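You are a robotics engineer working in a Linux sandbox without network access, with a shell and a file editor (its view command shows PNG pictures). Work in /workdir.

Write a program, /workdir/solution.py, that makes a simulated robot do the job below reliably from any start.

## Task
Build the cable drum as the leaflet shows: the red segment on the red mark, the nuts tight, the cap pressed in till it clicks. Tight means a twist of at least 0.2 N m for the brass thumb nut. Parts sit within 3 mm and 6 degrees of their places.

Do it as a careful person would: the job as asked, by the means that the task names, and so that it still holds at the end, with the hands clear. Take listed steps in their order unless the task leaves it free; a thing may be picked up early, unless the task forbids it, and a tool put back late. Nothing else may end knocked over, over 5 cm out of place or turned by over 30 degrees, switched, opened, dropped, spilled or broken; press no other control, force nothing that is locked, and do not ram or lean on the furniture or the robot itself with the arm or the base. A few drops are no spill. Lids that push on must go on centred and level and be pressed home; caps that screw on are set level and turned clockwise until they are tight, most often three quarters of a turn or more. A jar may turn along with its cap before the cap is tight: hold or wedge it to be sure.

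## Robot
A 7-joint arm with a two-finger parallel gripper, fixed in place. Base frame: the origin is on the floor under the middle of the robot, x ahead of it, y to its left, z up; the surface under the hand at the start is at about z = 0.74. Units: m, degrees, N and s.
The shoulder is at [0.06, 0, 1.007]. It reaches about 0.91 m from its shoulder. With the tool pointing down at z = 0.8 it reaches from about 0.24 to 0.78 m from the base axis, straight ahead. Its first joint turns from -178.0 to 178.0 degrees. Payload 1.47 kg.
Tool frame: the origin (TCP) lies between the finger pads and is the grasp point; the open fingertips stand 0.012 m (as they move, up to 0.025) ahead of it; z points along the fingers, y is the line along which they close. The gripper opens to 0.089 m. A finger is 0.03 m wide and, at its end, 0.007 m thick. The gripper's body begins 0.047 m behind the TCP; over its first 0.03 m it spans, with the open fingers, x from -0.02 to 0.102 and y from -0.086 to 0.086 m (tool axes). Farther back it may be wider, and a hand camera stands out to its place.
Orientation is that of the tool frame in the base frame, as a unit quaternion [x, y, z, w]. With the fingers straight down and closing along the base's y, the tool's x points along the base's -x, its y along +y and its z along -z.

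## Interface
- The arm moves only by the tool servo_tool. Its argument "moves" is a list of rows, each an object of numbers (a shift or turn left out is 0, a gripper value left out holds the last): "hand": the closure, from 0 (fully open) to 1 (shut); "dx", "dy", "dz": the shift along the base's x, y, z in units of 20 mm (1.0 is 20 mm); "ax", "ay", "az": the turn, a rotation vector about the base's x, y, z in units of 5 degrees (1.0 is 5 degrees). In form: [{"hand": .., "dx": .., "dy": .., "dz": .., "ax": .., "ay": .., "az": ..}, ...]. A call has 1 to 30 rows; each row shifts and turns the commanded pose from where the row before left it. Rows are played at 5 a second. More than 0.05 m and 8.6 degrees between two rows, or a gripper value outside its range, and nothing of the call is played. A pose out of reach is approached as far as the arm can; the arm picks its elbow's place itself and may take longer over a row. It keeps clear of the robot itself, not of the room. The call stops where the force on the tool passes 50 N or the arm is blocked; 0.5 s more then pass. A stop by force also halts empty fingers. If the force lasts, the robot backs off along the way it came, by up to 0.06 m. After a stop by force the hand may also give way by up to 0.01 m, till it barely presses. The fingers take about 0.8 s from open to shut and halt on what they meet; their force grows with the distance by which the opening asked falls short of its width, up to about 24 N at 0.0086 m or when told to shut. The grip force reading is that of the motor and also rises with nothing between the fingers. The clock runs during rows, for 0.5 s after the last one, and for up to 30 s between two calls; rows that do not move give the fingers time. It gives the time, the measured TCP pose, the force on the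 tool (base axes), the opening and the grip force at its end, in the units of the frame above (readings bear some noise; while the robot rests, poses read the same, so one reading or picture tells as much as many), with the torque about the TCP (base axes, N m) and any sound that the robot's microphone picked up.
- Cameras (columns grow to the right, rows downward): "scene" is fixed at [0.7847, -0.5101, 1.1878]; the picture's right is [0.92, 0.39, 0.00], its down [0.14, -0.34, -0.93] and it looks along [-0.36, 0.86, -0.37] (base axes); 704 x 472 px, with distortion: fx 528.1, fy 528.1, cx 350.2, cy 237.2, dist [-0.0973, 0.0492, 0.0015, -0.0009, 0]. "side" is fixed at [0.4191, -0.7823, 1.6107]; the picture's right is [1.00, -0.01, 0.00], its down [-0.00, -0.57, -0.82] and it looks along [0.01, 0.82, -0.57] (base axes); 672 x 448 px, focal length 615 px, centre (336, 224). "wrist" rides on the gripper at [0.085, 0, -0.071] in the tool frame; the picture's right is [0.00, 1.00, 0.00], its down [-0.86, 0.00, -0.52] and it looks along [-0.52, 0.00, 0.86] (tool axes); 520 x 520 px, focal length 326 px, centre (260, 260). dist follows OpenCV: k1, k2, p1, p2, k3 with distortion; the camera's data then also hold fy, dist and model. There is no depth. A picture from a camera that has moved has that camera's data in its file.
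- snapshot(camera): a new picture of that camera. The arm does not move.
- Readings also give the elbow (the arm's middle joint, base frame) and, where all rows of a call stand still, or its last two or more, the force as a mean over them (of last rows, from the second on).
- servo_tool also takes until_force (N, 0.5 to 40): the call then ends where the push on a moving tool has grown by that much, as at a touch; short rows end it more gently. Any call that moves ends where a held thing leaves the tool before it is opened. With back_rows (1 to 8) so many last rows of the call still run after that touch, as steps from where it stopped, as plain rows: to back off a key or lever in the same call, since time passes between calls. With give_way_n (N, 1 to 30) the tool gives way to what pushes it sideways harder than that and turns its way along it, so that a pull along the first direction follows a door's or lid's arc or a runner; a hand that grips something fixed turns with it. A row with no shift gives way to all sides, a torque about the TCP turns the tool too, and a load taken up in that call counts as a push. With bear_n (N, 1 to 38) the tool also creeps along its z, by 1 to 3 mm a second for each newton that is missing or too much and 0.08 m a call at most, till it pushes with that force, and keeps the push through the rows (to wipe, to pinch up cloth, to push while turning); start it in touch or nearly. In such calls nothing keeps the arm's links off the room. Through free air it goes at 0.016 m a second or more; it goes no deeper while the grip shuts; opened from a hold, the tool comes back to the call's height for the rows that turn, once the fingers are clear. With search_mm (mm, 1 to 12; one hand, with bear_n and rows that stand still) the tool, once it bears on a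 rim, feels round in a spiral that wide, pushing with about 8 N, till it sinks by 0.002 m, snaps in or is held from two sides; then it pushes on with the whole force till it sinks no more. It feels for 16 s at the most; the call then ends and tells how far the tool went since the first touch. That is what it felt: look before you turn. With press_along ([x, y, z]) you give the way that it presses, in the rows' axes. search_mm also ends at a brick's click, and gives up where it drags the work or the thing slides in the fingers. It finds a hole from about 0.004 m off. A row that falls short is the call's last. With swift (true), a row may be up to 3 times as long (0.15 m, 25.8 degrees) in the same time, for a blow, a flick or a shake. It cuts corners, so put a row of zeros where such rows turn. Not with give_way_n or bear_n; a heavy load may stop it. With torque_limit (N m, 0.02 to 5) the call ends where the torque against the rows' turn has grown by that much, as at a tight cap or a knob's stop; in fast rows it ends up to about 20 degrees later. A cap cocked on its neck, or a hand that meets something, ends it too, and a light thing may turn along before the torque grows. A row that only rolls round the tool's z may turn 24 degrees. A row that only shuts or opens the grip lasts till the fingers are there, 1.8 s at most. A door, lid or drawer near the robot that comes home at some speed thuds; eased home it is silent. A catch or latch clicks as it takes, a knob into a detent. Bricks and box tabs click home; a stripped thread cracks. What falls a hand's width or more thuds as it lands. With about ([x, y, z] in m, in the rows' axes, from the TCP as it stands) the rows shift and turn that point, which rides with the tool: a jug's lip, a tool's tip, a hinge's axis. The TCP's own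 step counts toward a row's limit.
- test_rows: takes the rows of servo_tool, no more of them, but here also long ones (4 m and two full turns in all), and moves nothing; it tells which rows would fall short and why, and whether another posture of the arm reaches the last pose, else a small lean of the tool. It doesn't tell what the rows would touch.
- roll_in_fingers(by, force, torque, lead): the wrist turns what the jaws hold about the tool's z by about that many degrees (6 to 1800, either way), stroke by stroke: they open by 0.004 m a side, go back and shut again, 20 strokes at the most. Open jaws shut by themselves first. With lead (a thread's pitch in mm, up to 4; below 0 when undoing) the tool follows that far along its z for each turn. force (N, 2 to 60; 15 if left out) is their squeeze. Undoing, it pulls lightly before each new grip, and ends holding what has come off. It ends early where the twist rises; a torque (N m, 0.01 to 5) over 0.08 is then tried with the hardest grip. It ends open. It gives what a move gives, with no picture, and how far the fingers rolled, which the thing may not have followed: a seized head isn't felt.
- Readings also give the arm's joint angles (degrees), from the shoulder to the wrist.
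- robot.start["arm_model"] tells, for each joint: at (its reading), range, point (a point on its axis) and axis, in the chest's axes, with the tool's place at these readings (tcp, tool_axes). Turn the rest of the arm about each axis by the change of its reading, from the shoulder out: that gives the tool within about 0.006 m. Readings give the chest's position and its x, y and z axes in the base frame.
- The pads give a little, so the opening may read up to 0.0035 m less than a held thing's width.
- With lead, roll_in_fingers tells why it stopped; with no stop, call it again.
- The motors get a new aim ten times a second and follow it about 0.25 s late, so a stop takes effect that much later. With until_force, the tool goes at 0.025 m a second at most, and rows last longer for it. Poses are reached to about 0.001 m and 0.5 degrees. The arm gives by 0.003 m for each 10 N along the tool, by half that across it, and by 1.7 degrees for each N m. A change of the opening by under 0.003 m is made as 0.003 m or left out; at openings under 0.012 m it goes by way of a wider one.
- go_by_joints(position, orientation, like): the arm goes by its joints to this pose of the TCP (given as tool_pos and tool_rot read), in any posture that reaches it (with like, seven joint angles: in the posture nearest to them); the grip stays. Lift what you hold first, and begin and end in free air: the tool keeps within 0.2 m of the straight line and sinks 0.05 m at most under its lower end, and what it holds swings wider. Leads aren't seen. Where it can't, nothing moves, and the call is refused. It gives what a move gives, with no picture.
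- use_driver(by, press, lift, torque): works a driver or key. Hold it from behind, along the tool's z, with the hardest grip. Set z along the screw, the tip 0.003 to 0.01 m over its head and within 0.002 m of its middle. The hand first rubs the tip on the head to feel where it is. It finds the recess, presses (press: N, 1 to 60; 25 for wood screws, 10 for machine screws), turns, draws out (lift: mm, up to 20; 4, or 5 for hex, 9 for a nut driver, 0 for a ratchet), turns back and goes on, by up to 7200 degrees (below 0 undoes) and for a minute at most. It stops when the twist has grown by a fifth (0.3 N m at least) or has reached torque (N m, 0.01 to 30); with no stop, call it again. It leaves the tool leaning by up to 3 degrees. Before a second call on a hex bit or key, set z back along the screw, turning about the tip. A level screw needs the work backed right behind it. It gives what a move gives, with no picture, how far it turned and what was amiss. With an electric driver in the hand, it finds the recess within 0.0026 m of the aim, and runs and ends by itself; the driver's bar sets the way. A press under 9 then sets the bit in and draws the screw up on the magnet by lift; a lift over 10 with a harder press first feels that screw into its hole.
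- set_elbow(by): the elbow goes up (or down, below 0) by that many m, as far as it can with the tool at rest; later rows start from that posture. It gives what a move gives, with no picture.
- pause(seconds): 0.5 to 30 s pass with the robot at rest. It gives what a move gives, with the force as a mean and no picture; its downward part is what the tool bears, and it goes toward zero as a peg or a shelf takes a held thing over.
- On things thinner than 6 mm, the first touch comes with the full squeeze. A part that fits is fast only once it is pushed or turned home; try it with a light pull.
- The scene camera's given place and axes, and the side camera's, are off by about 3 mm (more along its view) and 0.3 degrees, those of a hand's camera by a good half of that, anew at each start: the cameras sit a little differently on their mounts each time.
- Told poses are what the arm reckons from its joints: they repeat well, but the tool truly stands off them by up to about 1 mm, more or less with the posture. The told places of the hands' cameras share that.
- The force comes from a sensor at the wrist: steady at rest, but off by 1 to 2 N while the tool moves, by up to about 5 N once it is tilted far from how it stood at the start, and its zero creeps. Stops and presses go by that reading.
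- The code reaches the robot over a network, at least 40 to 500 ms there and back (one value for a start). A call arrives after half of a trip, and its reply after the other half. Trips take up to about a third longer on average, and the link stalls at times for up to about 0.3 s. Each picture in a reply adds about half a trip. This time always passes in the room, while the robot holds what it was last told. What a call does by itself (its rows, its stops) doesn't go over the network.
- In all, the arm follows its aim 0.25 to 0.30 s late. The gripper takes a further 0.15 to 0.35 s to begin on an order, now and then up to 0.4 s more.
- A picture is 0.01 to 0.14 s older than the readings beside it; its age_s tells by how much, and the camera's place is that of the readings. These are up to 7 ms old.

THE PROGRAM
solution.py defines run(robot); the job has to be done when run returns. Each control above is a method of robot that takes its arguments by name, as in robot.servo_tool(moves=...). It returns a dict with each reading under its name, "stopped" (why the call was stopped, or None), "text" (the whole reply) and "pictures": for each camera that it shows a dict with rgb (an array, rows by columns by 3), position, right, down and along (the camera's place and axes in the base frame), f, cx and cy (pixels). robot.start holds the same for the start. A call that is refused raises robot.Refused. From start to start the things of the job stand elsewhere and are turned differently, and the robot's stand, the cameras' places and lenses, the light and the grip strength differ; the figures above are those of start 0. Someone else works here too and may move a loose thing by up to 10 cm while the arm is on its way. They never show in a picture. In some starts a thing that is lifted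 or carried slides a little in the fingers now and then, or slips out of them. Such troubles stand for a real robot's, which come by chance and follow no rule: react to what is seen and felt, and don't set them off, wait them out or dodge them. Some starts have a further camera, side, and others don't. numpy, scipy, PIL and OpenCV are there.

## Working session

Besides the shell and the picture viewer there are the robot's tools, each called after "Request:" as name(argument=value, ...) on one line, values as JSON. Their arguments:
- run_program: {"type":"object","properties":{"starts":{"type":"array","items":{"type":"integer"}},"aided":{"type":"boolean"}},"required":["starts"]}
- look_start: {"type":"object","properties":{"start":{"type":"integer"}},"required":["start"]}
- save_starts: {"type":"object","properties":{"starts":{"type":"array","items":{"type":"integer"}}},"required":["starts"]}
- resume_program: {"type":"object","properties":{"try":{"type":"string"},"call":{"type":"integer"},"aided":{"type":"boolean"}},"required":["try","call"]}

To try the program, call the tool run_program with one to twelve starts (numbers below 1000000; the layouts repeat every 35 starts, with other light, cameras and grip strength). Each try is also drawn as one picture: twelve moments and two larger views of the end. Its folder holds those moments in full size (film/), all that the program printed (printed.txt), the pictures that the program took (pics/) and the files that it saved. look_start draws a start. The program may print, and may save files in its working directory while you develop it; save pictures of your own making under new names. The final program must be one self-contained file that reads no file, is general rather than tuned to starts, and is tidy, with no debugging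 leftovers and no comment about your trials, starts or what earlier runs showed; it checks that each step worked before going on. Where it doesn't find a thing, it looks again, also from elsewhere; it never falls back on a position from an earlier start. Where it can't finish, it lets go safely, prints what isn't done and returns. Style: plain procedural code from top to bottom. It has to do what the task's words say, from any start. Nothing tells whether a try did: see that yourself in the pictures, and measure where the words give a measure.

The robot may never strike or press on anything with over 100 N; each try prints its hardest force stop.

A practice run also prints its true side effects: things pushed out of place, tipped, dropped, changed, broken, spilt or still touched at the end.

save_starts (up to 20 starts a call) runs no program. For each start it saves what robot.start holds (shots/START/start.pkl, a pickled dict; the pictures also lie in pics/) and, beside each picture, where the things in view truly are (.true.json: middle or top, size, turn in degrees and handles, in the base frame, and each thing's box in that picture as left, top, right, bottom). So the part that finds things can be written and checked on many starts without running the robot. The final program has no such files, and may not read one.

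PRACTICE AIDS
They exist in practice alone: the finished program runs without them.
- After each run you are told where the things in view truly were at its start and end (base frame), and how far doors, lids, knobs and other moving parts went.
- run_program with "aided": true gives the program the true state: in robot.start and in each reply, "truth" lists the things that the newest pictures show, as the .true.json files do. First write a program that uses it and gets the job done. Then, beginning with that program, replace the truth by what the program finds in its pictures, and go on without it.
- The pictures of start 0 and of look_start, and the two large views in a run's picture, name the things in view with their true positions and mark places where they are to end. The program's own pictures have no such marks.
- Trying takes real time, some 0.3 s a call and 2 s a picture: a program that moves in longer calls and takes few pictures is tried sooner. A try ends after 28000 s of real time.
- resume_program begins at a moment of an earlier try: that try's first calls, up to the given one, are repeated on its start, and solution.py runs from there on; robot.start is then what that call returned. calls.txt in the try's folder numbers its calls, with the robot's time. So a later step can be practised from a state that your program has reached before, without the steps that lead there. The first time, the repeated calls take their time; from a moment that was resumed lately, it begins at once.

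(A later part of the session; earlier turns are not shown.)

View /workdir/view/a.png

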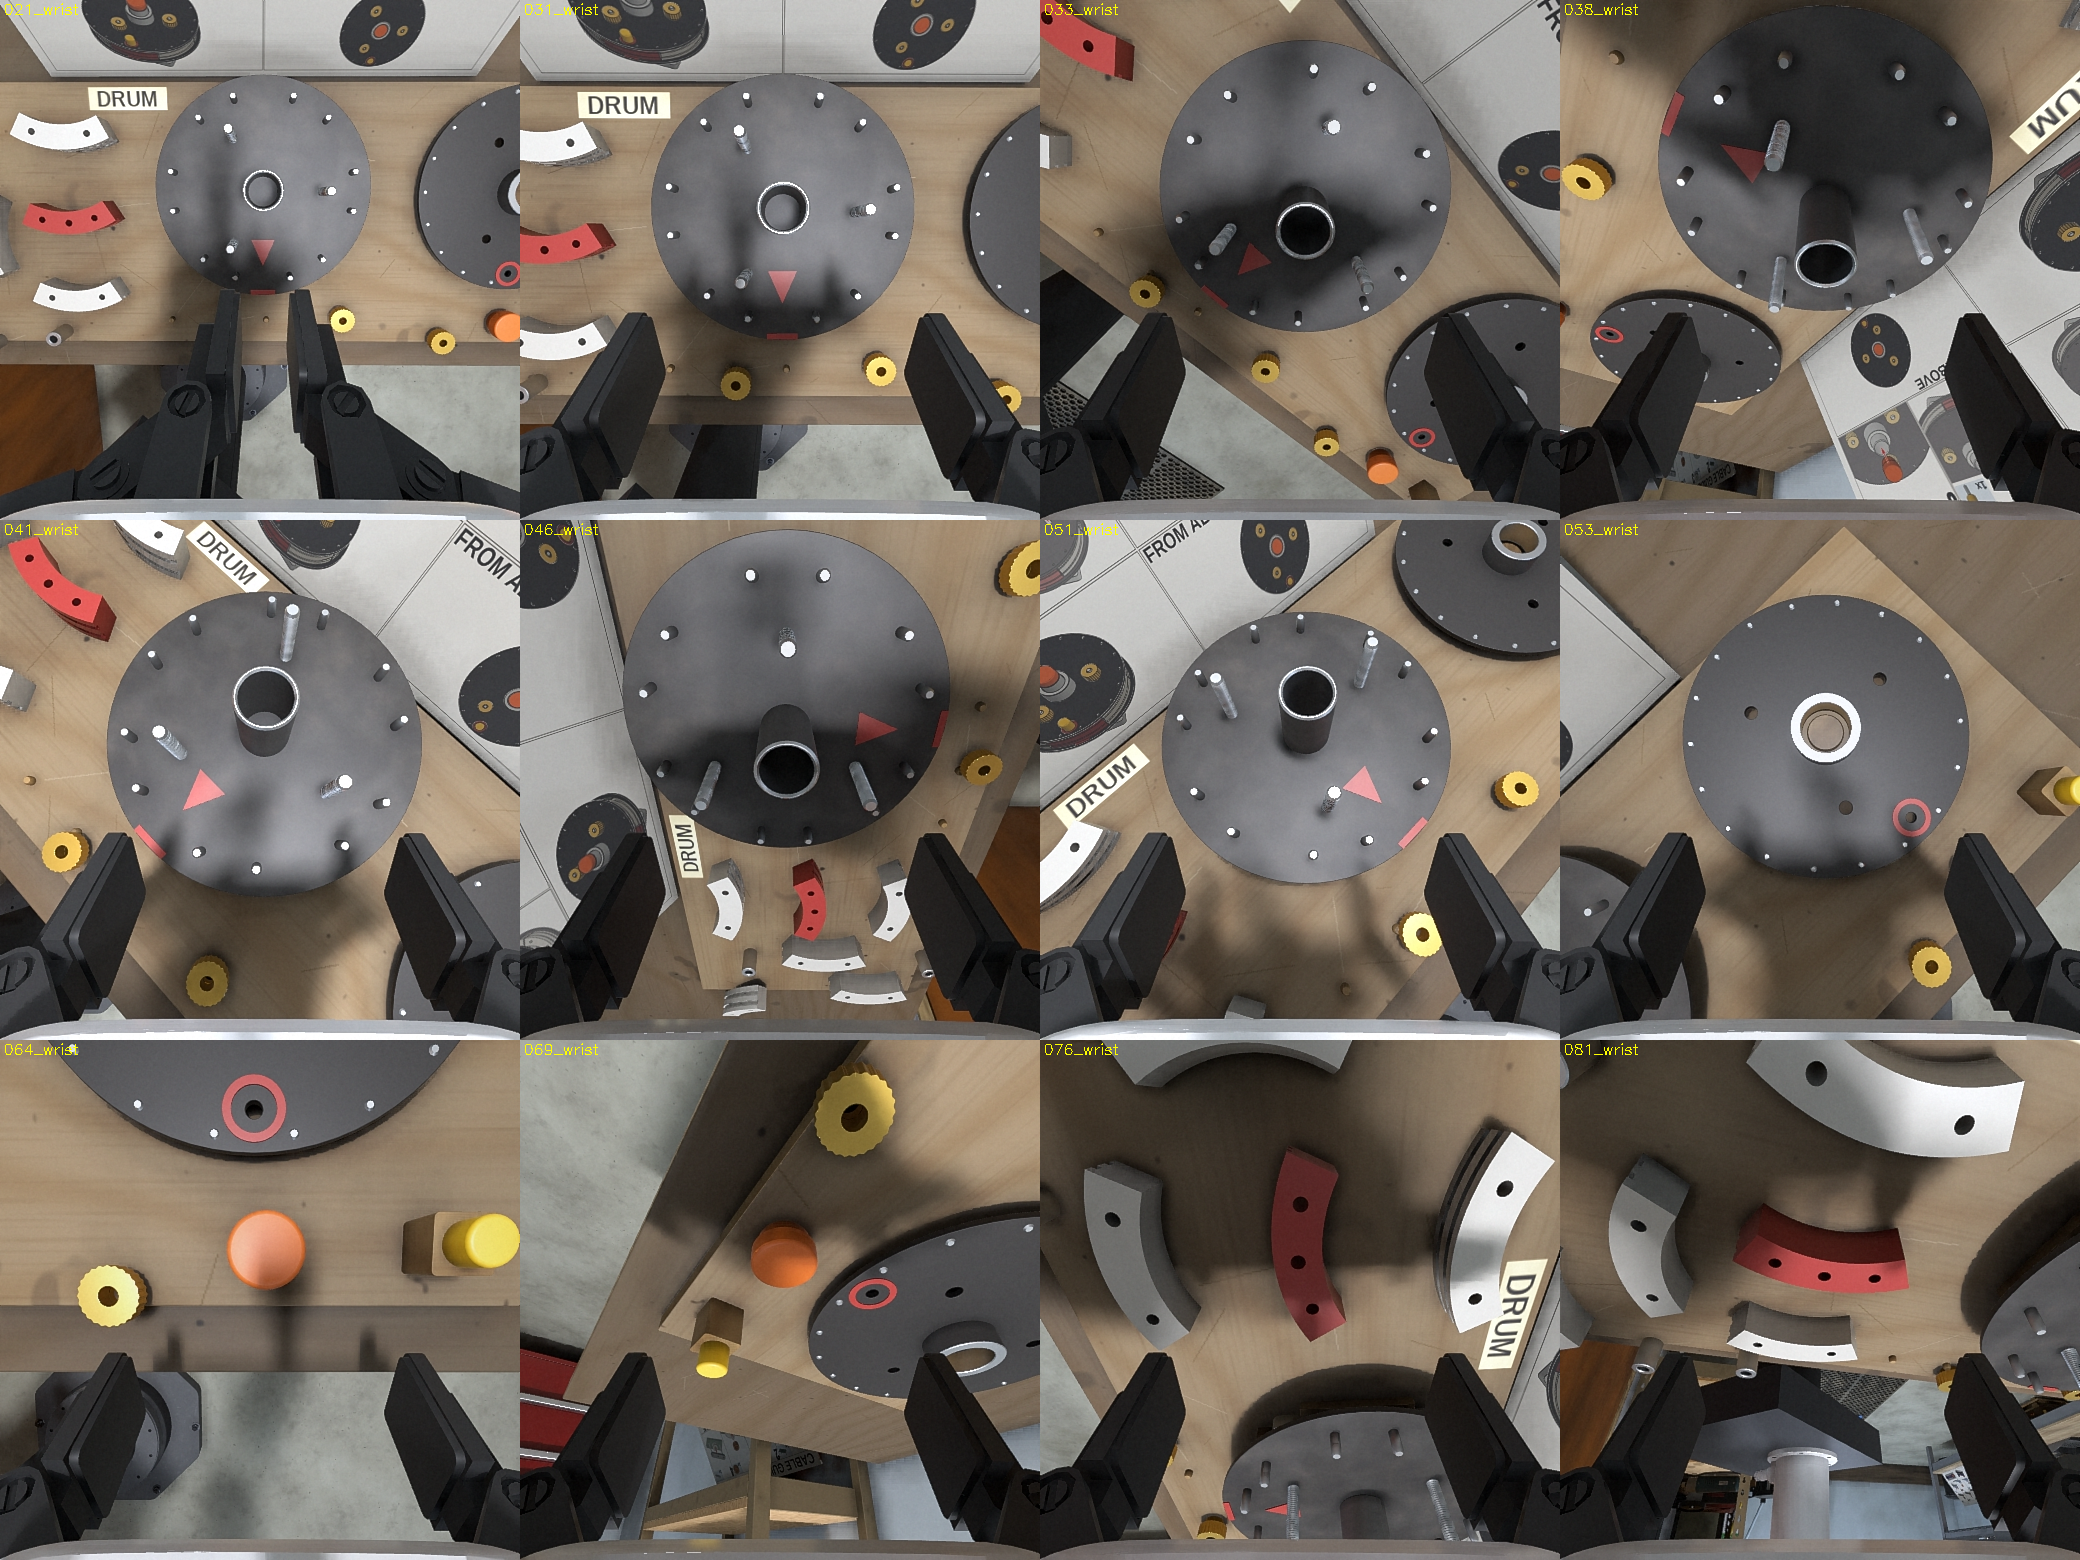

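View /workdir/view/b.png

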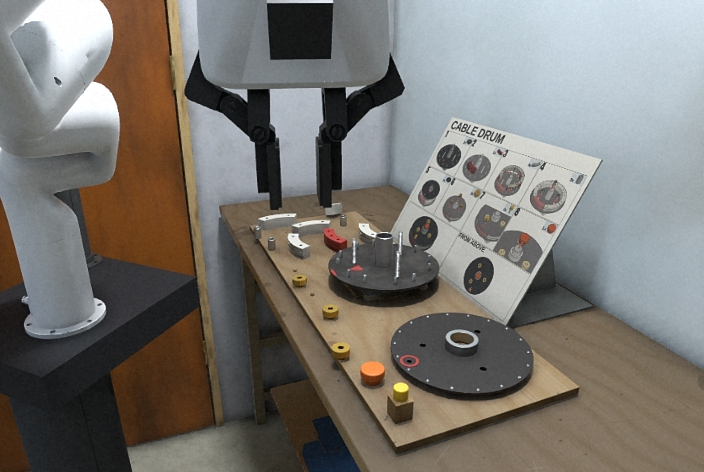

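```bash
cd /workdir
cat > dev/tri.py <<'E'
import pickle,numpy as np,cv2
np.set_printoptions(precision=1,suppress=True,linewidth=200)
SH=pickle.load(open('/workdir/runs/004_start0/shots.pkl','rb'))
import glob,os
fs=sorted(glob.glob('/workdir/runs/004_start0/pics/*.png'))[3:]
P={os.path.basename(f)[:3]:s['pic'] for f,s in zip(fs,SH)}
U=np.array([1,-1,0])/2**.5; V=np.array([1,1,0])/2**.5; Z=np.array([0,0,1.]); hub=np.array([0.507,0.316,0.753]); B=np.c_[U,V,Z]
def ray(n,x,y):
    p=P[n]; d=p['right']*(x-p['cx'])/p['f']+p['down']*(y-p['cy'])/p['f']+p['along']; return p['position'],d/np.linalg.norm(d)
def tri(*obs):
    A=0;b=0
    for n,x,y in obs:
        o,d=ray(n,x,y); M=np.eye(3)-np.outer(d,d); A=A+M;b=b+M@o
    return (np.linalg.solve(A,b)-hub)@B*1e3
def onz(n,x,y,z):
    o,d=ray(n,x,y); return (o+d*(hub[2]+z/1e3-o[2])/d[2]-hub)@B*1e3
print('tube',tri(('031',263,208),('033',265,230),('038',266,260),('041',266,177),('046',266,249),('051',267,172)))
print('stud0',tri(('031',351,209),('041',345,262),('046',268,129),('051',331,122)))
print('pin',tri(('031',300,96),('041',323,94),('046',145+0,115)) , tri(('031',337,296),('041',256,350)))
print('tri tip',tri(('031',263,303),('041',183,290),('046',376,209),('051',341,283)))
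for z in (24,):
  for q in [(248,271),(277,271),(263,303),(247,334),(278,334),(263,339),(131,205),(394,205)]: print(q,onz('031',*q,z))
for q in [(20,86),(500,87),(200,396),(400,396)]: print('board',onz('031',*q,0))
for q in [(200,424),(400,425),(0,76),(490,76)]: print('table',onz('031',*q,-13))
for q in [(58,93),(150,92),(150,118),(58,118)]: print('label',onz('031',*q,0))
for q in [(266,369)]: print('peg',onz('031',*q,6))
E
python3 dev/tri.py
```

```text
tube [ 1.6  0.9 87.1]
stud0 [55.5 -0.9 83.4]
pin [ 30.1  35.2 129.4] [ 56.5 -59.   57.7]
tri tip [  2.7 -69.3  38.7]
(248, 271) [ -7.6 -46.3  24. ]
(277, 271) [ 15.7 -46.3  24. ]
(263, 303) [  4.6 -72.5  24. ]
(247, 334) [ -8.4 -98.4  24. ]
(278, 334) [ 17.  -98.4  24. ]
(263, 339) [   4.7 -102.7   24. ]
(131, 205) [-99.3   5.8  24. ]
(394, 205) [107.6   6.4  24. ]
board [-196.4  104.1    0. ]
board [201.4 105.2   0. ]
board [ -52.3 -164.9    0. ]
board [ 130.8 -164.9    0. ]
table [ -55.2 -200.4  -13. ]
table [ 138.2 -201.5  -13. ]
table [-222.   117.4  -13. ]
table [201.2 119.5 -13. ]
label [-165.4   98.7    0. ]
label [-89.4  99.8   0. ]
label [-90.   79.1   0. ]
label [-166.6   78.8    0. ]
peg [   7.7 -136.5    6. ]
```

```bash
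cd /workdir; cat > src/10_geometry.py <<'E'
# ---------------------------------------------------------------- poses and solids

def turn(vector):
    """Rotation matrix of a rotation vector in radians."""
    return cv2.Rodrigues(np.asarray(vector, float))[0]


def turn_vector(rotation):
    return Rotation.from_matrix(rotation).as_rotvec()


def about(axis, degrees):
    return turn(np.asarray(axis, float) * np.radians(degrees))


def pose(position=(0, 0, 0), rotation=None):
    result = np.eye(4)
    result[:3, 3] = position
    if rotation is not None:
        result[:3, :3] = rotation
    return result


def inverse(frame):
    return pose(-frame[:3, :3].T @ frame[:3, 3], frame[:3, :3].T)


def apply(frame, points):
    return np.asarray(points) @ frame[:3, :3].T + frame[:3, 3]


def shifted(frame, shift):
    return pose(frame[:3, 3] + shift, frame[:3, :3])


def nudged(frame, step):
    """The frame shifted by step[:3] and turned about its own origin by step[3:], both in the parent's axes."""
    return pose(frame[:3, 3] + step[:3], turn(step[3:6]) @ frame[:3, :3])


def difference(goal, frame):
    """The step that nudges frame onto goal."""
    return np.r_[goal[:3, 3] - frame[:3, 3], turn_vector(goal[:3, :3] @ frame[:3, :3].T)]


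def unit(vector):
    return np.asarray(vector, float) / max(norm(vector), 1e-12)


def angle_between(first, second):
    return np.degrees(np.arccos(np.clip(unit(first) @ unit(second), -1, 1)))


def swing(source, target):
    """The shortest rotation that takes one direction to another."""
    axis = np.cross(source, target)
    if norm(axis) < 1e-9:
        axis = np.cross(source, X if abs(source[0]) < 0.9 else Y)
    return about(unit(axis), angle_between(source, target))


def polar(radius, degrees, z=0.0):
    return np.array([radius * np.cos(np.radians(degrees)), radius * np.sin(np.radians(degrees)), z])


def disc(radius, low, high, at=(0, 0)):
    return "disc", (radius,), (high - low) / 2, pose((at[0], at[1], (low + high) / 2))


def box(xs, ys, zs, frame=np.eye(4)):
    low, high = np.sort([xs, ys, zs]).T
    half = (high - low) / 2
    return "box", tuple(half[:2]), half[2], frame @ pose((low + high) / 2)


def arc(inner, outer, half_angle, half_height, at):
    """A ring sector that is symmetric about its y axis."""
    return "arc", (outer, inner, np.radians(half_angle)), half_height, pose(at)


def placed(solids, frame):
    return [(shape, size, height, frame @ own) for shape, size, height, own in solids]


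def flat_distance(shape, size, x, y):
    """Signed distance to the cross-section of a solid."""
    if shape == "box":
        dx, dy = abs(x) - size[0], abs(y) - size[1]
        return np.hypot(np.maximum(dx, 0), np.maximum(dy, 0)) + np.minimum(np.maximum(dx, dy), 0)
    radius = np.hypot(x, y)
    if shape == "disc":
        return radius - size[0]
    beyond_end = abs(x) * np.cos(size[2]) - y * np.sin(size[2])
    return np.maximum(np.maximum(radius - size[0], size[1] - radius), beyond_end)


def distance(solid, points):
    """Signed distance from points to a solid."""
    shape, size, height, frame = solid
    local = (points - frame[:3, 3]) @ frame[:3, :3]
    flat, tall = flat_distance(shape, size, local[..., 0], local[..., 1]), abs(local[..., 2]) - height
    return np.hypot(np.maximum(flat, 0), np.maximum(tall, 0)) + np.minimum(np.maximum(flat, tall), 0)


def hidden(points, eye, solids, grow):
    """Which of the points the solids, grown by a margin, hide from the eye."""
    result = np.zeros(len(points), bool)
    for shape, size, height, frame in solids:
        start = (points - frame[:3, 3]) @ frame[:3, :3]
        ray = (eye - frame[:3, 3]) @ frame[:3, :3] - start + 1e-12
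        enter, leave = np.zeros(len(points)), np.ones(len(points))
        for axis, half in enumerate((*size, height)) if shape == "box" else [(2, height)]:
            first, second = (-half - grow - start[:, axis]) / ray[:, axis], (half + grow - start[:, axis]) / ray[:, axis]
            enter, leave = np.maximum(enter, np.minimum(first, second)), np.minimum(leave, np.maximum(first, second))
        if shape != "box":
            square = ray[:, 0] ** 2 + ray[:, 1] ** 2
            middle = -(start[:, 0] * ray[:, 0] + start[:, 1] * ray[:, 1]) / square
            reach = middle ** 2 - (start[:, 0] ** 2 + start[:, 1] ** 2 - (size[0] + grow) ** 2) / square
            reach = np.sqrt(np.maximum(reach, 0))
            enter, leave = np.maximum(enter, middle - reach), np.minimum(leave, middle + reach)
        hit = leave > enter
        if shape == "arc" and hit.any():
            along = enter[hit, None] + (leave - enter)[hit, None] * np.linspace(0, 1, 14) ** 2
            x, y = start[hit, :1] + along * ray[hit, :1], start[hit, 1:2] + along * ray[hit, 1:2]
            hit[hit] = (flat_distance(shape, size, x, y) < grow).any(1)
        result |= hit
    return result


# ---------------------------------------------------------------- edges of models

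def rim(radius, z, at=(0, 0), span=(0, 360), step=0.002):
    """Samples of a circular edge: one row of point and tangent each."""
    count = max(12, int(radius * np.radians(span[1] - span[0]) / step))
    angles = np.radians(span[0] + (span[1] - span[0]) * (np.arange(count) + 0.5) / count)
    cos, sin, one = np.cos(angles), np.sin(angles), np.ones(count)
    return np.c_[at[0] + radius * cos, at[1] + radius * sin, z * one, -sin, cos, 0 * one]


def line(*corners, step=0.002):
    """Samples of the straight edges that join the corners."""
    rows = []
    for start, end in zip(np.array(corners[:-1], float), np.array(corners[1:], float)):
        count = max(2, int(norm(end - start) / step))
        points = start + (end - start) * ((np.arange(count) + 0.5) / count)[:, None]
        rows.append(np.c_[points, np.tile(unit(end - start), (count, 1))])
    return np.vstack(rows)


def wall(radius, low, high, at=(0, 0), step=0.002):
    """Samples of a cylinder's axis with its radius; the two outlines follow from the eye's place."""
    heights = line((*at[:2], low), (*at[:2], high), step=step)[:, :3]
    return np.c_[heights, np.full(len(heights), radius)]


def model(solids, edges, walls=()):
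    return {"solids": solids, "edges": np.vstack(edges), "walls": np.vstack([np.zeros((0, 4)), *walls])}


def outline(shape, frame, eye):
    """Points and tangents, in the model's own axes, of the edges that face the eye."""
    eye = apply(inverse(frame), eye)
    centres, radii = shape["walls"][:, :3], shape["walls"][:, 3:]
    toward = (eye - centres) * [1, 1, 0]
    away = norm(toward, axis=1, keepdims=True) + 1e-9
    cos = np.minimum(radii / away, 1)
    across = np.cross(toward, Z) / away * np.sqrt(1 - cos ** 2) * radii
    centres = centres + toward / away * cos * radii
    sides = np.vstack([centres + across, centres - across])[np.tile(cos[:, 0] < 0.6, 2)]
    edges = np.vstack([shape["edges"], np.c_[sides, np.tile(Z, (len(sides), 1))]])
    edges = edges[~hidden(edges[:, :3], eye, shape["solids"], -0.0001)]
    return edges[:, :3], edges[:, 3:]
E
cat > src/00_head.py <<'E'
"""Builds the cable drum of the leaflet: rim segments, sleeves, top cheek, nuts, anchor pin and cap."""
import itertools

import cv2
import numpy as np
from numpy.linalg import norm
from scipy import ndimage
from scipy.spatial.transform import Rotation

X, Y, Z = np.eye(3)
MM = 0.001


E
cat > dev/core0.py <<'E'
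exec(open('/workdir/src/00_head.py').read()); exec(open('/workdir/src/10_geometry.py').read())
import pickle,glob,os
np.set_printoptions(precision=3,suppress=True,linewidth=200)
def project(view,cam,P):
    L=(P-cam[:3,3])@cam[:3,:3]; return L[...,:2]/L[...,2:]*view['f']+view['c']
def find_edges(view,pix,nor,reach):
    steps=np.arange(-reach-1.5,reach+1.6,0.5); tan=nor[:,::-1]*[1,-1]
    prof=0
    for s in (-1,0,1):
        g=((pix+s*tan)[:,None]+steps[:,None]*nor[:,None]).astype(np.float32)
        prof=prof+cv2.remap(view['img'],g[...,0],g[...,1],cv2.INTER_LINEAR,borderMode=cv2.BORDER_REPLICATE)/3
    d=(prof[:,4:]+prof[:,3:-1]-prof[:,1:-3]-prof[:,:-4]); d=np.sqrt((d**2).mean(2))/(prof.mean((1,2))[:,None]+30)
    st=steps[2:-2]; mid=d[:,1:-1]
    peak=(mid>=d[:,:-2])&(mid>d[:,2:])
    k=(peak*np.minimum(mid,0.5+.1*mid)*np.exp(-.5*(st[1:-1]/reach)**2)).argmax(1); i=np.arange(len(k))
    a,b,c=d[i,k],d[i,k+1],d[i,k+2]
    off=st[k+1]+0.25*(a-c)/np.minimum(a-2*b+c,-1e-6)
    return off,b*peak[i,k]
def mkview(p): return dict(img=p['rgb'].astype(np.float32),f=p['f'],c=np.array([p['cx'],p['cy']]),cam=pose(p['position'],Rotation.from_matrix(np.c_[p['right'],p['down'],p['along']]).as_matrix()))
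E
cat > dev/dims.py <<'E'
exec(open('/workdir/dev/core0.py').read())
SH=pickle.load(open('/workdir/runs/004_start0/shots.pkl','rb'))
fs=sorted(glob.glob('/workdir/runs/004_start0/pics/*.png'))[3:]
VW={os.path.basename(f)[:3]:mkview(s['pic']) for f,s in zip(fs,SH) if 'wrist' in f}
B=about(Z,-45)
D=dict(hx=0,hy=0,hz=0,hyaw=0,zd=30,R=100,rp=78.5,ap=18,pr=2.9,pt=2.2,ph=44,rs=55,sr=4,stp=3.2,sh=84,tr=15,ti=12.5,th=90,t0=44.5,t1=69.5,tw=11,m0=94,mw=12,
 cx=0,cy=0,cz=0,rx=0,ry=0,rz=0,f=0,ox=0,oy=0,
 kx=255,ky=0,kz=0,kyaw=0,kR=100,kt=14,bo=21,bi=15.5,bt=28,hr=4.6,ro=11,ri=8,ar=3.6,ap2=78.5)
def N(f,n,*a,**k):
    return f(*a,**k)
def rimn(r,z,at,n): return rim(r,z,at,step=r*2*np.pi/(n+.5))
def linen(a,b,n): return line(a,b,step=norm(np.array(a)-b)/(n+.5))
def walln(r,a,b,at,n): return wall(r,a,b,at,step=(b-a)/(n+.5))
def hub(d):
    m={k:v*MM for k,v in d.items()}; zd=m['zd']
    pins=[polar(m['rp'],30+60*k+s*d['ap']) for k in range(6) for s in(-1,1)]; studs=[polar(m['rs'],120*k) for k in range(3)]
    sol=[disc(m['R'],zd-.006,zd),disc(m['tr'],zd,m['th'])]+[disc(m['pr'],zd,m['ph'],p) for p in pins]+[disc(m['sr'],zd,m['sh'],p) for p in studs]
    a,b,c=(0,-m['t1'],zd),(m['tw'],-m['t0'],zd),(-m['tw'],-m['t0'],zd)
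    e=[rimn(m['R'],zd,(0,0),200),rimn(m['tr'],m['th'],(0,0),40),rimn(m['ti'],m['th'],(0,0),40),linen(a,b,10),linen(b,c,10),linen(c,a,10),linen((-m['mw'],-m['m0'],zd),(m['mw'],-m['m0'],zd),10)]+[linen((s*m['mw'],-m['m0'],zd),(s*m['mw'],-.099,zd),3) for s in(-1,1)]+[rimn(m['pt'],m['ph'],p,12) for p in pins]+[rimn(m['stp'],m['sh'],p,12) for p in studs]
    w=[walln(m['tr'],zd,m['th'],(0,0),20)]+[walln(m['pr'],zd+.002,m['ph']-.003,p,4) for p in pins]+[walln(m['sr'],zd+.002,m['sh']-.003,p,20) for p in studs]
    return model(sol,e,w),pose(np.array([.507,.316,.753])+B@[m['hx'],m['hy'],m['hz']],B@about(Z,d['hyaw']))
def cheek(d):
    m={k:v*MM for k,v in d.items()}; z=m['kt']; an=(0,-m['ap2'])
    sol=[disc(m['kR'],z-.006,z),disc(m['bo'],z,m['bt'])]
    e=[rimn(m['kR'],z,(0,0),200),rimn(m['bo'],m['bt'],(0,0),50),rimn(m['bi'],m['bt'],(0,0),50),rimn(m['ro'],z,an,30),rimn(m['ri'],z,an,30),rimn(m['ar'],z,an,14)]+[rimn(m['hr'],z,polar(m['rs'],120*k),14) for k in range(3)]
    return model(sol,e,[walln(m['bo'],z,m['bt'],(0,0),6)]),pose(np.array([.507,.316,.753])+B@[m['kx'],m['ky'],m['kz']],B@about(Z,d['kyaw']))
def camera(v,d,n):
    c=v['cam']@pose(np.array([d['cx'],d['cy'],d['cz']])*MM,turn(np.radians([d['rx'],d['ry'],d['rz']])))
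    if n+'x' in d: c=nudged(c,np.r_[np.array([d[n+a] for a in 'xyz'])*MM,0,0,0])
    return dict(v,f=v['f']*(1+d['f']/100),c=v['c']+[d['ox'],d['oy']]),c
def solve(D,jobs,free,reaches,prior={},draw=None):
    for reach in reaches:
        obs=[]
        for fn,names in jobs:
            sh,T=fn(D)
            for n in names:
                v,c=camera(VW[n],D,n); P,Tn=alledges(sh,T,c[:3,3])
                eye=apply(inverse(T),c[:3,3]); ok=~hidden(P,eye,sh['solids'],-.0001)
                pix=project(v,c,apply(T,P)); t=project(v,c,apply(T,P+Tn*1e-4))-pix; t/=norm(t,axis=1,keepdims=True)+1e-12; nor=t[:,::-1]*[1,-1]
                ok&=(pix>4).all(1)&(pix<515).all(1)&(pix[:,1]<495)&~((pix[:,1]>305)&(abs(pix[:,0]-263)>110))
                off,s=find_edges(v,pix,nor,reach); ok&=s>.06
                obs.append((fn,n,ok,(pix+nor*off[:,None])[ok],nor[ok],np.minimum(s[ok]/.3,1)))
        def res(d):
            out=[];M={fn:fn(d) for fn,_ in jobs}
            for fn,n,ok,q,nor,w in obs:
                sh,T=M[fn]; v,c=camera(VW[n],d,n); P,_=alledges(sh,T,c[:3,3])
                out.append(((project(v,c,apply(T,P[ok]))-q)*nor).sum(1))
            return np.concatenate(out)
        r=res(D); W=np.concatenate([o[5] for o in obs]); J=np.array([(res({**D,k:D[k]+.01})-r)/.01 for k in free]).T
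        dx=np.zeros(len(free)); pw=np.array([1/prior.get(k,(0,30))[1]**2 for k in free]); p0=np.array([D[k]-prior.get(k,(D[k],))[0] for k in free])
        for it in range(6):
            w=W/(1+((r+J@dx)/(reach*.25))**2)
            H=J.T@(J*w[:,None])+np.diag(pw); dx=-np.linalg.solve(H,J.T@(w*r)+pw*p0)
        for k,x in zip(free,dx): D[k]+=x
        print(reach,len(r),'med',np.median(abs(r+J@dx)).round(3))
    print({k:round(float(D[k]),2) for k in free})
    if draw:
        ims=[]
        for fn,n,ok,q,nor,w in obs:
            if n in draw:
                sh,T=fn(D); v,c=camera(VW[n],D,n); P,_=alledges(sh,T,c[:3,3]); P=P[~hidden(P,apply(inverse(T),c[:3,3]),sh['solids'],-.0001)]
                pix=project(v,c,apply(T,P)); lo=np.maximum(pix.min(0)-10,0).astype(int); hi=np.minimum(pix.max(0)+10,520).astype(int); k=int(min(8,900//(hi-lo).max()))
                im=cv2.resize(v['img'][lo[1]:hi[1],lo[0]:hi[0],::-1].astype(np.uint8),None,fx=k,fy=k,interpolation=cv2.INTER_CUBIC)
                for p in ((pix-lo+.5)*k-.5): cv2.circle(im,tuple(np.round(p).astype(int)),1,(0,255,0),-1)
                ims.append(im)
        H=max(i.shape[0] for i in ims); cv2.imwrite('/workdir/view/a.png',np.hstack([cv2.copyMakeBorder(i,0,H-i.shape[0],0,0,0) for i in ims]))
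def alledges(shape,frame,eye):
    eye = apply(inverse(frame), eye)
    centres, radii = shape["walls"][:, :3], shape["walls"][:, 3:]
    toward = (eye - centres) * [1, 1, 0]
    away = norm(toward, axis=1, keepdims=True) + 1e-9
    cos = np.minimum(radii / away, 1)
    across = np.cross(toward, Z) / away * np.sqrt(1 - cos ** 2) * radii
    centres = centres + toward / away * cos * radii
    sides = np.vstack([centres + across, centres - across])
    e = np.vstack([shape["edges"], np.c_[sides, np.tile(Z, (len(sides), 1))]])
    return e[:,:3],e[:,3:]
if __name__=='__main__':
    HV='021 031 033 036 038 041 043 046 048 051'.split(); KV='053 056 058 061 064'.split()
    D.update(cx=-2.3,ox=-.5,oy=-.5)
    jobs=[(hub,HV),(cheek,KV)]
    base='hx hy hz hyaw cx cy cz rx ry rz kx ky kz kyaw'.split()
    solve(D,jobs,base,[10,8,6,4,3])
    fr=base+'f rp ap pr pt ph rs sr stp sh tr ti th t0 t1 tw m0 mw bo bi bt hr ro ri ar ap2'.split()
    solve(D,jobs,fr,[4,3,3,2,2])
    pr={}
    for n in HV+KV:
        for a in 'xyz': D[n+a]=0; pr[n+a]=(0,.1)
    solve(D,jobs,fr+list(pr),[2,2,1.5],pr,draw=['038','058'])
    pickle.dump(D,open('/workdir/dev/D.pkl','wb'))
E
time python3 dev/dims.py
```

```text
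10 8993 med 1.42
8 9103 med 1.202
6 8971 med 1.05
4 8698 med 0.873
3 8342 med 0.756
{'hx': 0.27, 'hy': 0.19, 'hz': 4.64, 'hyaw': -0.14, 'cx': -1.75, 'cy': 0.93, 'cz': -1.02, 'rx': 0.23, 'ry': -0.44, 'rz': 0.1, 'kx': 255.91, 'ky': 0.01, 'kz': -1.65, 'kyaw': -0.25}
4 8684 med 0.585
3 8660 med 0.544
3 8661 med 0.523
2 8363 med 0.454
2 8353 med 0.452
{'hx': 0.36, 'hy': 0.25, 'hz': 4.58, 'hyaw': -0.17, 'cx': -1.87, 'cy': 0.44, 'cz': -0.36, 'rx': 0.13, 'ry': -0.41, 'rz': 0.1, 'kx': 256.07, 'ky': -0.16, 'kz': -1.86, 'kyaw': -0.24, 'f': -0.33, 'rp': 78.41, 'ap': 18.03, 'pr': 1.64, 'pt': 2.67, 'ph': 44.05, 'rs': 54.15, 'sr': 3.84, 'stp': 2.56, 'sh': 81.64, 'tr': 15.23, 'ti': 14.15, 'th': 86.3, 't0': 45.08, 't1': 70.64, 'tw': 11.17, 'm0': 94.96, 'mw': 12.15, 'bo': 22.96, 'bi': 16.76, 'bt': 28.38, 'hr': 4.77, 'ro': 9.68, 'ri': 8.06, 'ar': 4.74, 'ap2': 78.55}
2 8360 med 0.319
2 8363 med 0.303
1.5 8110 med 0.28
{'hx': 0.31, 'hy': 0.23, 'hz': 4.62, 'hyaw': -0.09, 'cx': -2.19, 'cy': 0.51, 'cz': -0.41, 'rx': 0.14, 'ry': -0.33, 'rz': 0.05, 'kx': 256.12, 'ky': -0.21, 'kz': -1.63, 'kyaw': -0.21, 'f': -0.34, 'rp': 78.36, 'ap': 18.05, 'pr': 1.63, 'pt': 2.75, 'ph': 44.08, 'rs': 54.11, 'sr': 3.95, 'stp': 2.56, 'sh': 78.6, 'tr': 15.26, 'ti': 14.18, 'th': 86.11, 't0': 45.09, 't1': 70.79, 'tw': 11.22, 'm0': 95.02, 'mw': 12.18, 'bo': 22.88, 'bi': 16.74, 'bt': 28.86, 'hr': 4.83, 'ro': 9.13, 'ri': 8.12, 'ar': 4.93, 'ap2': 78.45, '021x': -0.13, '021y': 0.05, '021z': -0.03, '031x': -0.01, '031y': 0.12, '031z': -0.01, '033x': -0.05, '033y': 0.1, '033z': -0.02, '036x': 0.04, '036y': 0.15, '036z': -0.06, '038x': 0.09, '038y': 0.0, '038z': 0.06, '041x': 0.29, '041y': -0.03, '041z': 0.14, '043x': -0.23, '043y': -0.08, '043z': 0.05, '046x': -0.17, '046y': -0.23, '046z': -0.1, '048x': 0.37, '048y': -0.09, '048z':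 0.04, '051x': -0.21, '051y': 0.01, '051z': -0.08, '053x': -0.19, '053y': 0.37, '053z': -0.13, '056x': 0.07, '056y': -0.31, '056z': 0.01, '058x': 0.14, '058y': 0.2, '058z': 0.16, '061x': 0.03, '061y': -0.13, '061z': 0.01, '064x': -0.06, '064y': -0.13, '064z': -0.05}
real	0m2.614s
user	0m3.389s
sys	0m0.205s
```

View /workdir/view/a.png

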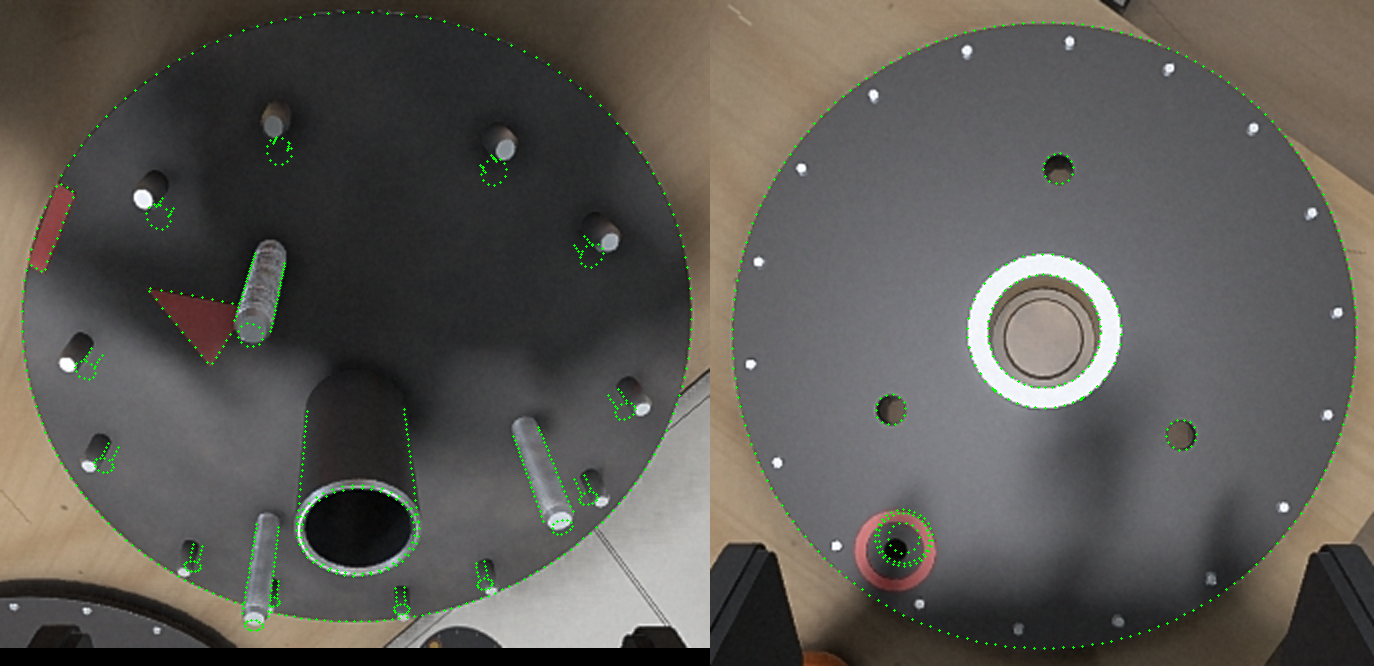

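```bash
cd /workdir; cat > dev/dims2.py <<'E'
__name__='x'; exec(open('/workdir/dev/dims.py').read())
D=pickle.load(open('/workdir/dev/D.pkl','rb'))
HV='021 031 033 036 038 041 043 046 048 051'.split(); KV='053 056 058 061 064'.split()
D.update(hz=0,zd=34.6,rp=83,pr=3,pt=2.3,ph=47,sh=86,stp=3.2,th=90,tr=15.5,ti=13.5,ap2=83,ro=11.5,ri=8,ar=3.7,kz=0,kt=12.4,bt=27.2)
jobs=[(hub,HV),(cheek,KV)]
fr='hx hy hyaw cx cy cz rx ry rz kx ky kyaw zd kt R kR rp ap pr pt ph rs sr stp sh tr ti th t0 t1 tw m0 mw bo bi bt hr ro ri ar ap2'.split()
pr={n+a:(0,.1) for n in HV+KV for a in 'xyz'}
D['f']=0
solve(D,jobs,fr+list(pr),[3,3,2,2,1.5,1.5,1.5],pr,draw=['038','058'])
pickle.dump(D,open('/workdir/dev/D2.pkl','wb'))
E
python3 dev/dims2.py | cut -c1-700
```

```text
3 9089 med 0.244
3 9173 med 0.23
2 9221 med 0.202
2 9210 med 0.196
1.5 9158 med 0.189
1.5 9150 med 0.187
1.5 9149 med 0.186
{'hx': 0.33, 'hy': 0.24, 'hyaw': -0.18, 'cx': -2.08, 'cy': 0.31, 'cz': 0.5, 'rx': 0.14, 'ry': -0.35, 'rz': 0.1, 'kx': 256.2, 'ky': -0.24, 'kyaw': -0.21, 'zd': 34.57, 'kt': 11.84, 'R': 99.28, 'kR': 99.53, 'rp': 82.56, 'ap': 18.0, 'pr': 2.99, 'pt': 2.08, 'ph': 48.51, 'rs': 53.73, 'sr': 3.94, 'stp': 3.06, 'sh': 80.36, 'tr': 15.79, 'ti': 13.48, 'th': 88.82, 't0': 44.78, 't1': 70.29, 'tw': 11.15, 'm0': 94.36, 'mw': 12.07, 'bo': 22.73, 'bi': 16.65, 'bt': 26.86, 'hr': 4.82, 'ro': 12.92, 'ri': 9.35, 'ar': 3.72, 'ap2': 82.99, '021x': -0.08, '021y': 0.13, '021z': -0.06, '031x': -0.02, '031y': 0.12, '031z': -0.05, '033x': -0.04, '033y': 0.11, '033z': 0.01, '036x': 0.04, '036y': 0.14, '036z': -0.04, '03
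```

View /workdir/view/a.png

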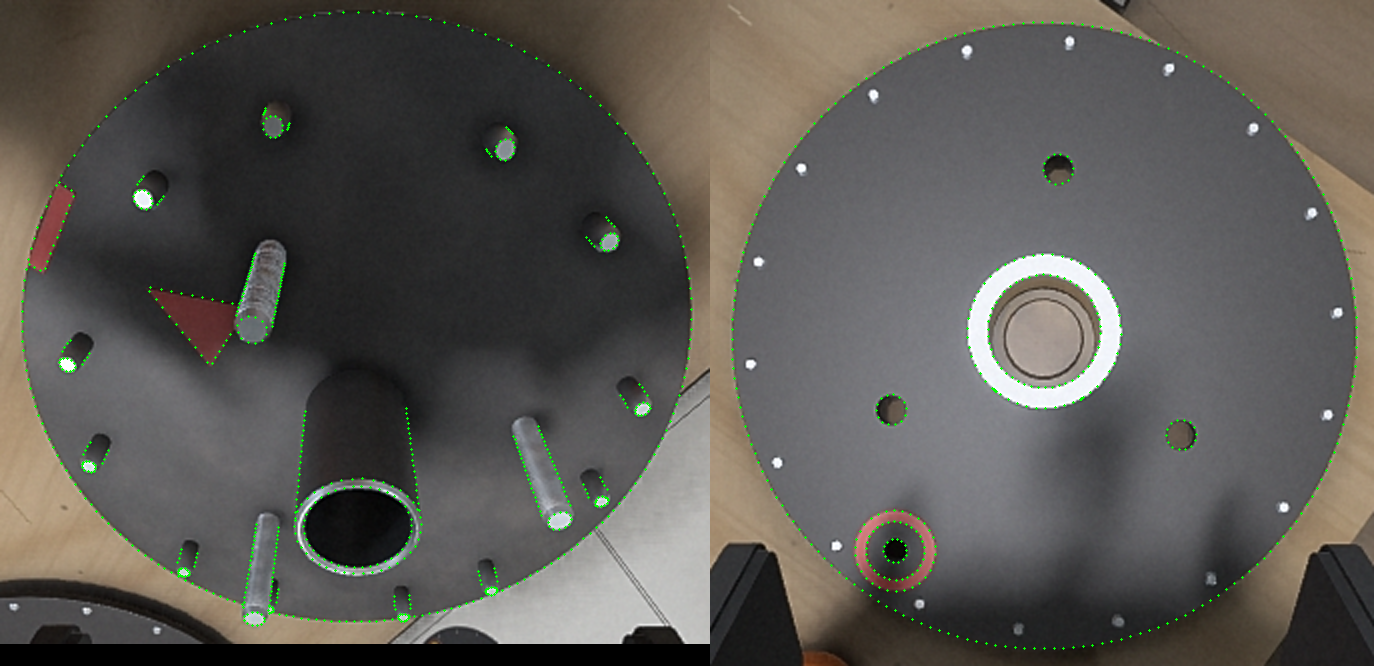

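```bash
cd /workdir; cat > dev/dims3.py <<'E'
__name__='x'; exec(open('/workdir/dev/dims.py').read())
D=pickle.load(open('/workdir/dev/D2.pkl','rb'))
HV='021 031 033 036 038 041 043 046 048 051'.split(); KV='053 056 058 061 064'.split()
D.update(rp=83,rs=54,ap2=83,ap=18)
jobs=[(hub,HV),(cheek,KV)]
fr='hx hy hyaw cx cy cz rx ry rz kx ky kyaw zd kt R kR pr pt ph sr stp sh tr ti th t0 t1 tw m0 mw bo bi bt hr ro ri ar'.split()
pr={n+a:(0,.1) for n in HV+KV for a in 'xyz'}
solve(D,jobs,fr+list(pr),[2,1.5,1.5,1.5],pr)
solve(dict(D),jobs,['f','ox','oy']+fr+list(pr),[2,1.5,1.5,1.5],pr)
def W(u,v,z,yaw=0): return pose(np.array([.507,.316,.753])+B@np.array([u,v,z])*MM,B@about(Z,yaw))
D.update(su=-190,sv=-25,sz=12,syaw=182,so=95,si=72,sa=29.3,shr=3.8,sha=18)
def seg(d):
    m={k:v*MM for k,v in d.items()}; c=(0,-.083); a=d['sa']; e=[]
    for z in (-.012,.012):
        e+=[rim(r,z,c,(90-a,90+a),step=r*np.radians(2*a)/40.5) for r in (m['so'],m['si'])]
        e+=[linen(polar(m['so'],90+s*a,z)-.083*Y,polar(m['si'],90+s*a,z)-.083*Y,10) for s in(-1,1)]
    e+=[rimn(m['shr'],.012,polar(.083,90+s*d['sha'])-.083*Y,14) for s in(-1,0,1)]
    e+=[linen(polar(r,90+s*a,-.012)-.083*Y,polar(r,90+s*a,.012)-.083*Y,10) for s in(-1,1) for r in (m['so'],m['si'])]
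    return model([arc(m['si'],m['so'],a,.012,(0,-.083,0))],e),W(d['su'],d['sv'],d['sz'],d['syaw'])
D['sv']=-28
solve(D,[(seg,'073 076 078 081'.split())],'su sv sz syaw'.split(),[8,6,4,3])
solve(D,[(seg,'073 076 078 081'.split())],'su sv sz syaw so si sa shr sha'.split(),[4,3,3,2,2,1.5],draw=['073','081'])
pickle.dump(D,open('/workdir/dev/D3.pkl','wb'))
E
python3 dev/dims3.py | grep '{' | cut -c1-600; python3 - <<'E'
import cv2,numpy as np
P='/workdir/runs/004_start0/pics/'
def c(f,x,y,w,k=5):
    a=cv2.imread(f)[y:y+w,x:x+w]; a=(255*(a/255.)**.7).astype(np.uint8); return cv2.resize(a,(400,400),interpolation=cv2.INTER_CUBIC)
cv2.imwrite('/workdir/view/b.png',np.hstack([c(P+'069_wrist.png',215,165,100),c(P+'069_wrist.png',150,250,100),c(P+'089_scene.png',325,335,90),c(P+'076_wrist.png',380,70,140),c('/workdir/shots/4/pics/000_scene.png',400,330,90)]))
E
```

```text
{'hx': 0.34, 'hy': 0.25, 'hyaw': -0.15, 'cx': -2.12, 'cy': 0.46, 'cz': -0.48, 'rx': 0.14, 'ry': -0.34, 'rz': 0.07, 'kx': 256.08, 'ky': -0.26, 'kyaw': -0.18, 'zd': 34.52, 'kt': 12.63, 'R': 99.75, 'kR': 99.6, 'pr': 3.01, 'pt': 2.09, 'ph': 48.42, 'sr': 3.96, 'stp': 3.07, 'sh': 80.49, 'tr': 15.87, 'ti': 13.55, 'th': 88.99, 't0': 44.99, 't1': 70.6, 'tw': 11.2, 'm0': 94.81, 'mw': 12.14, 'bo': 22.78, 'bi': 16.68, 'bt': 27.45, 'hr': 4.81, 'ro': 12.94, 'ri': 9.36, 'ar': 3.72, '021x': -0.11, '021y': 0.11, '021z': -0.01, '031x': -0.01, '031y': 0.11, '031z': -0.0, '033x': -0.03, '033y': 0.13, '033z': 0.02
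{'f': -0.33, 'ox': -0.05, 'oy': -0.87, 'hx': 0.33, 'hy': 0.25, 'hyaw': -0.15, 'cx': -2.03, 'cy': 0.36, 'cz': 0.16, 'rx': 0.18, 'ry': -0.3, 'rz': 0.08, 'kx': 256.09, 'ky': -0.26, 'kyaw': -0.19, 'zd': 34.65, 'kt': 12.68, 'R': 99.75, 'kR': 99.62, 'pr': 3.01, 'pt': 2.09, 'ph': 48.49, 'sr': 3.96, 'stp': 3.07, 'sh': 80.5, 'tr': 15.87, 'ti': 13.55, 'th': 88.99, 't0': 45.01, 't1': 70.6, 'tw': 11.19, 'm0': 94.81, 'mw': 12.14, 'bo': 22.79, 'bi': 16.68, 'bt': 27.43, 'hr': 4.82, 'ro': 12.94, 'ri': 9.35, 'ar': 3.71, '021x': -0.09, '021y': 0.07, '021z': -0.05, '031x': -0.0, '031y': 0.11, '031z': -0.03, '033
{'su': -189.81, 'sv': -29.42, 'sz': 12.87, 'syaw': 181.67}
{'su': -189.78, 'sv': -29.72, 'sz': 12.75, 'syaw': 181.65, 'so': 94.08, 'si': 72.09, 'sa': 29.42, 'shr': 3.15, 'sha': 18.01}
```

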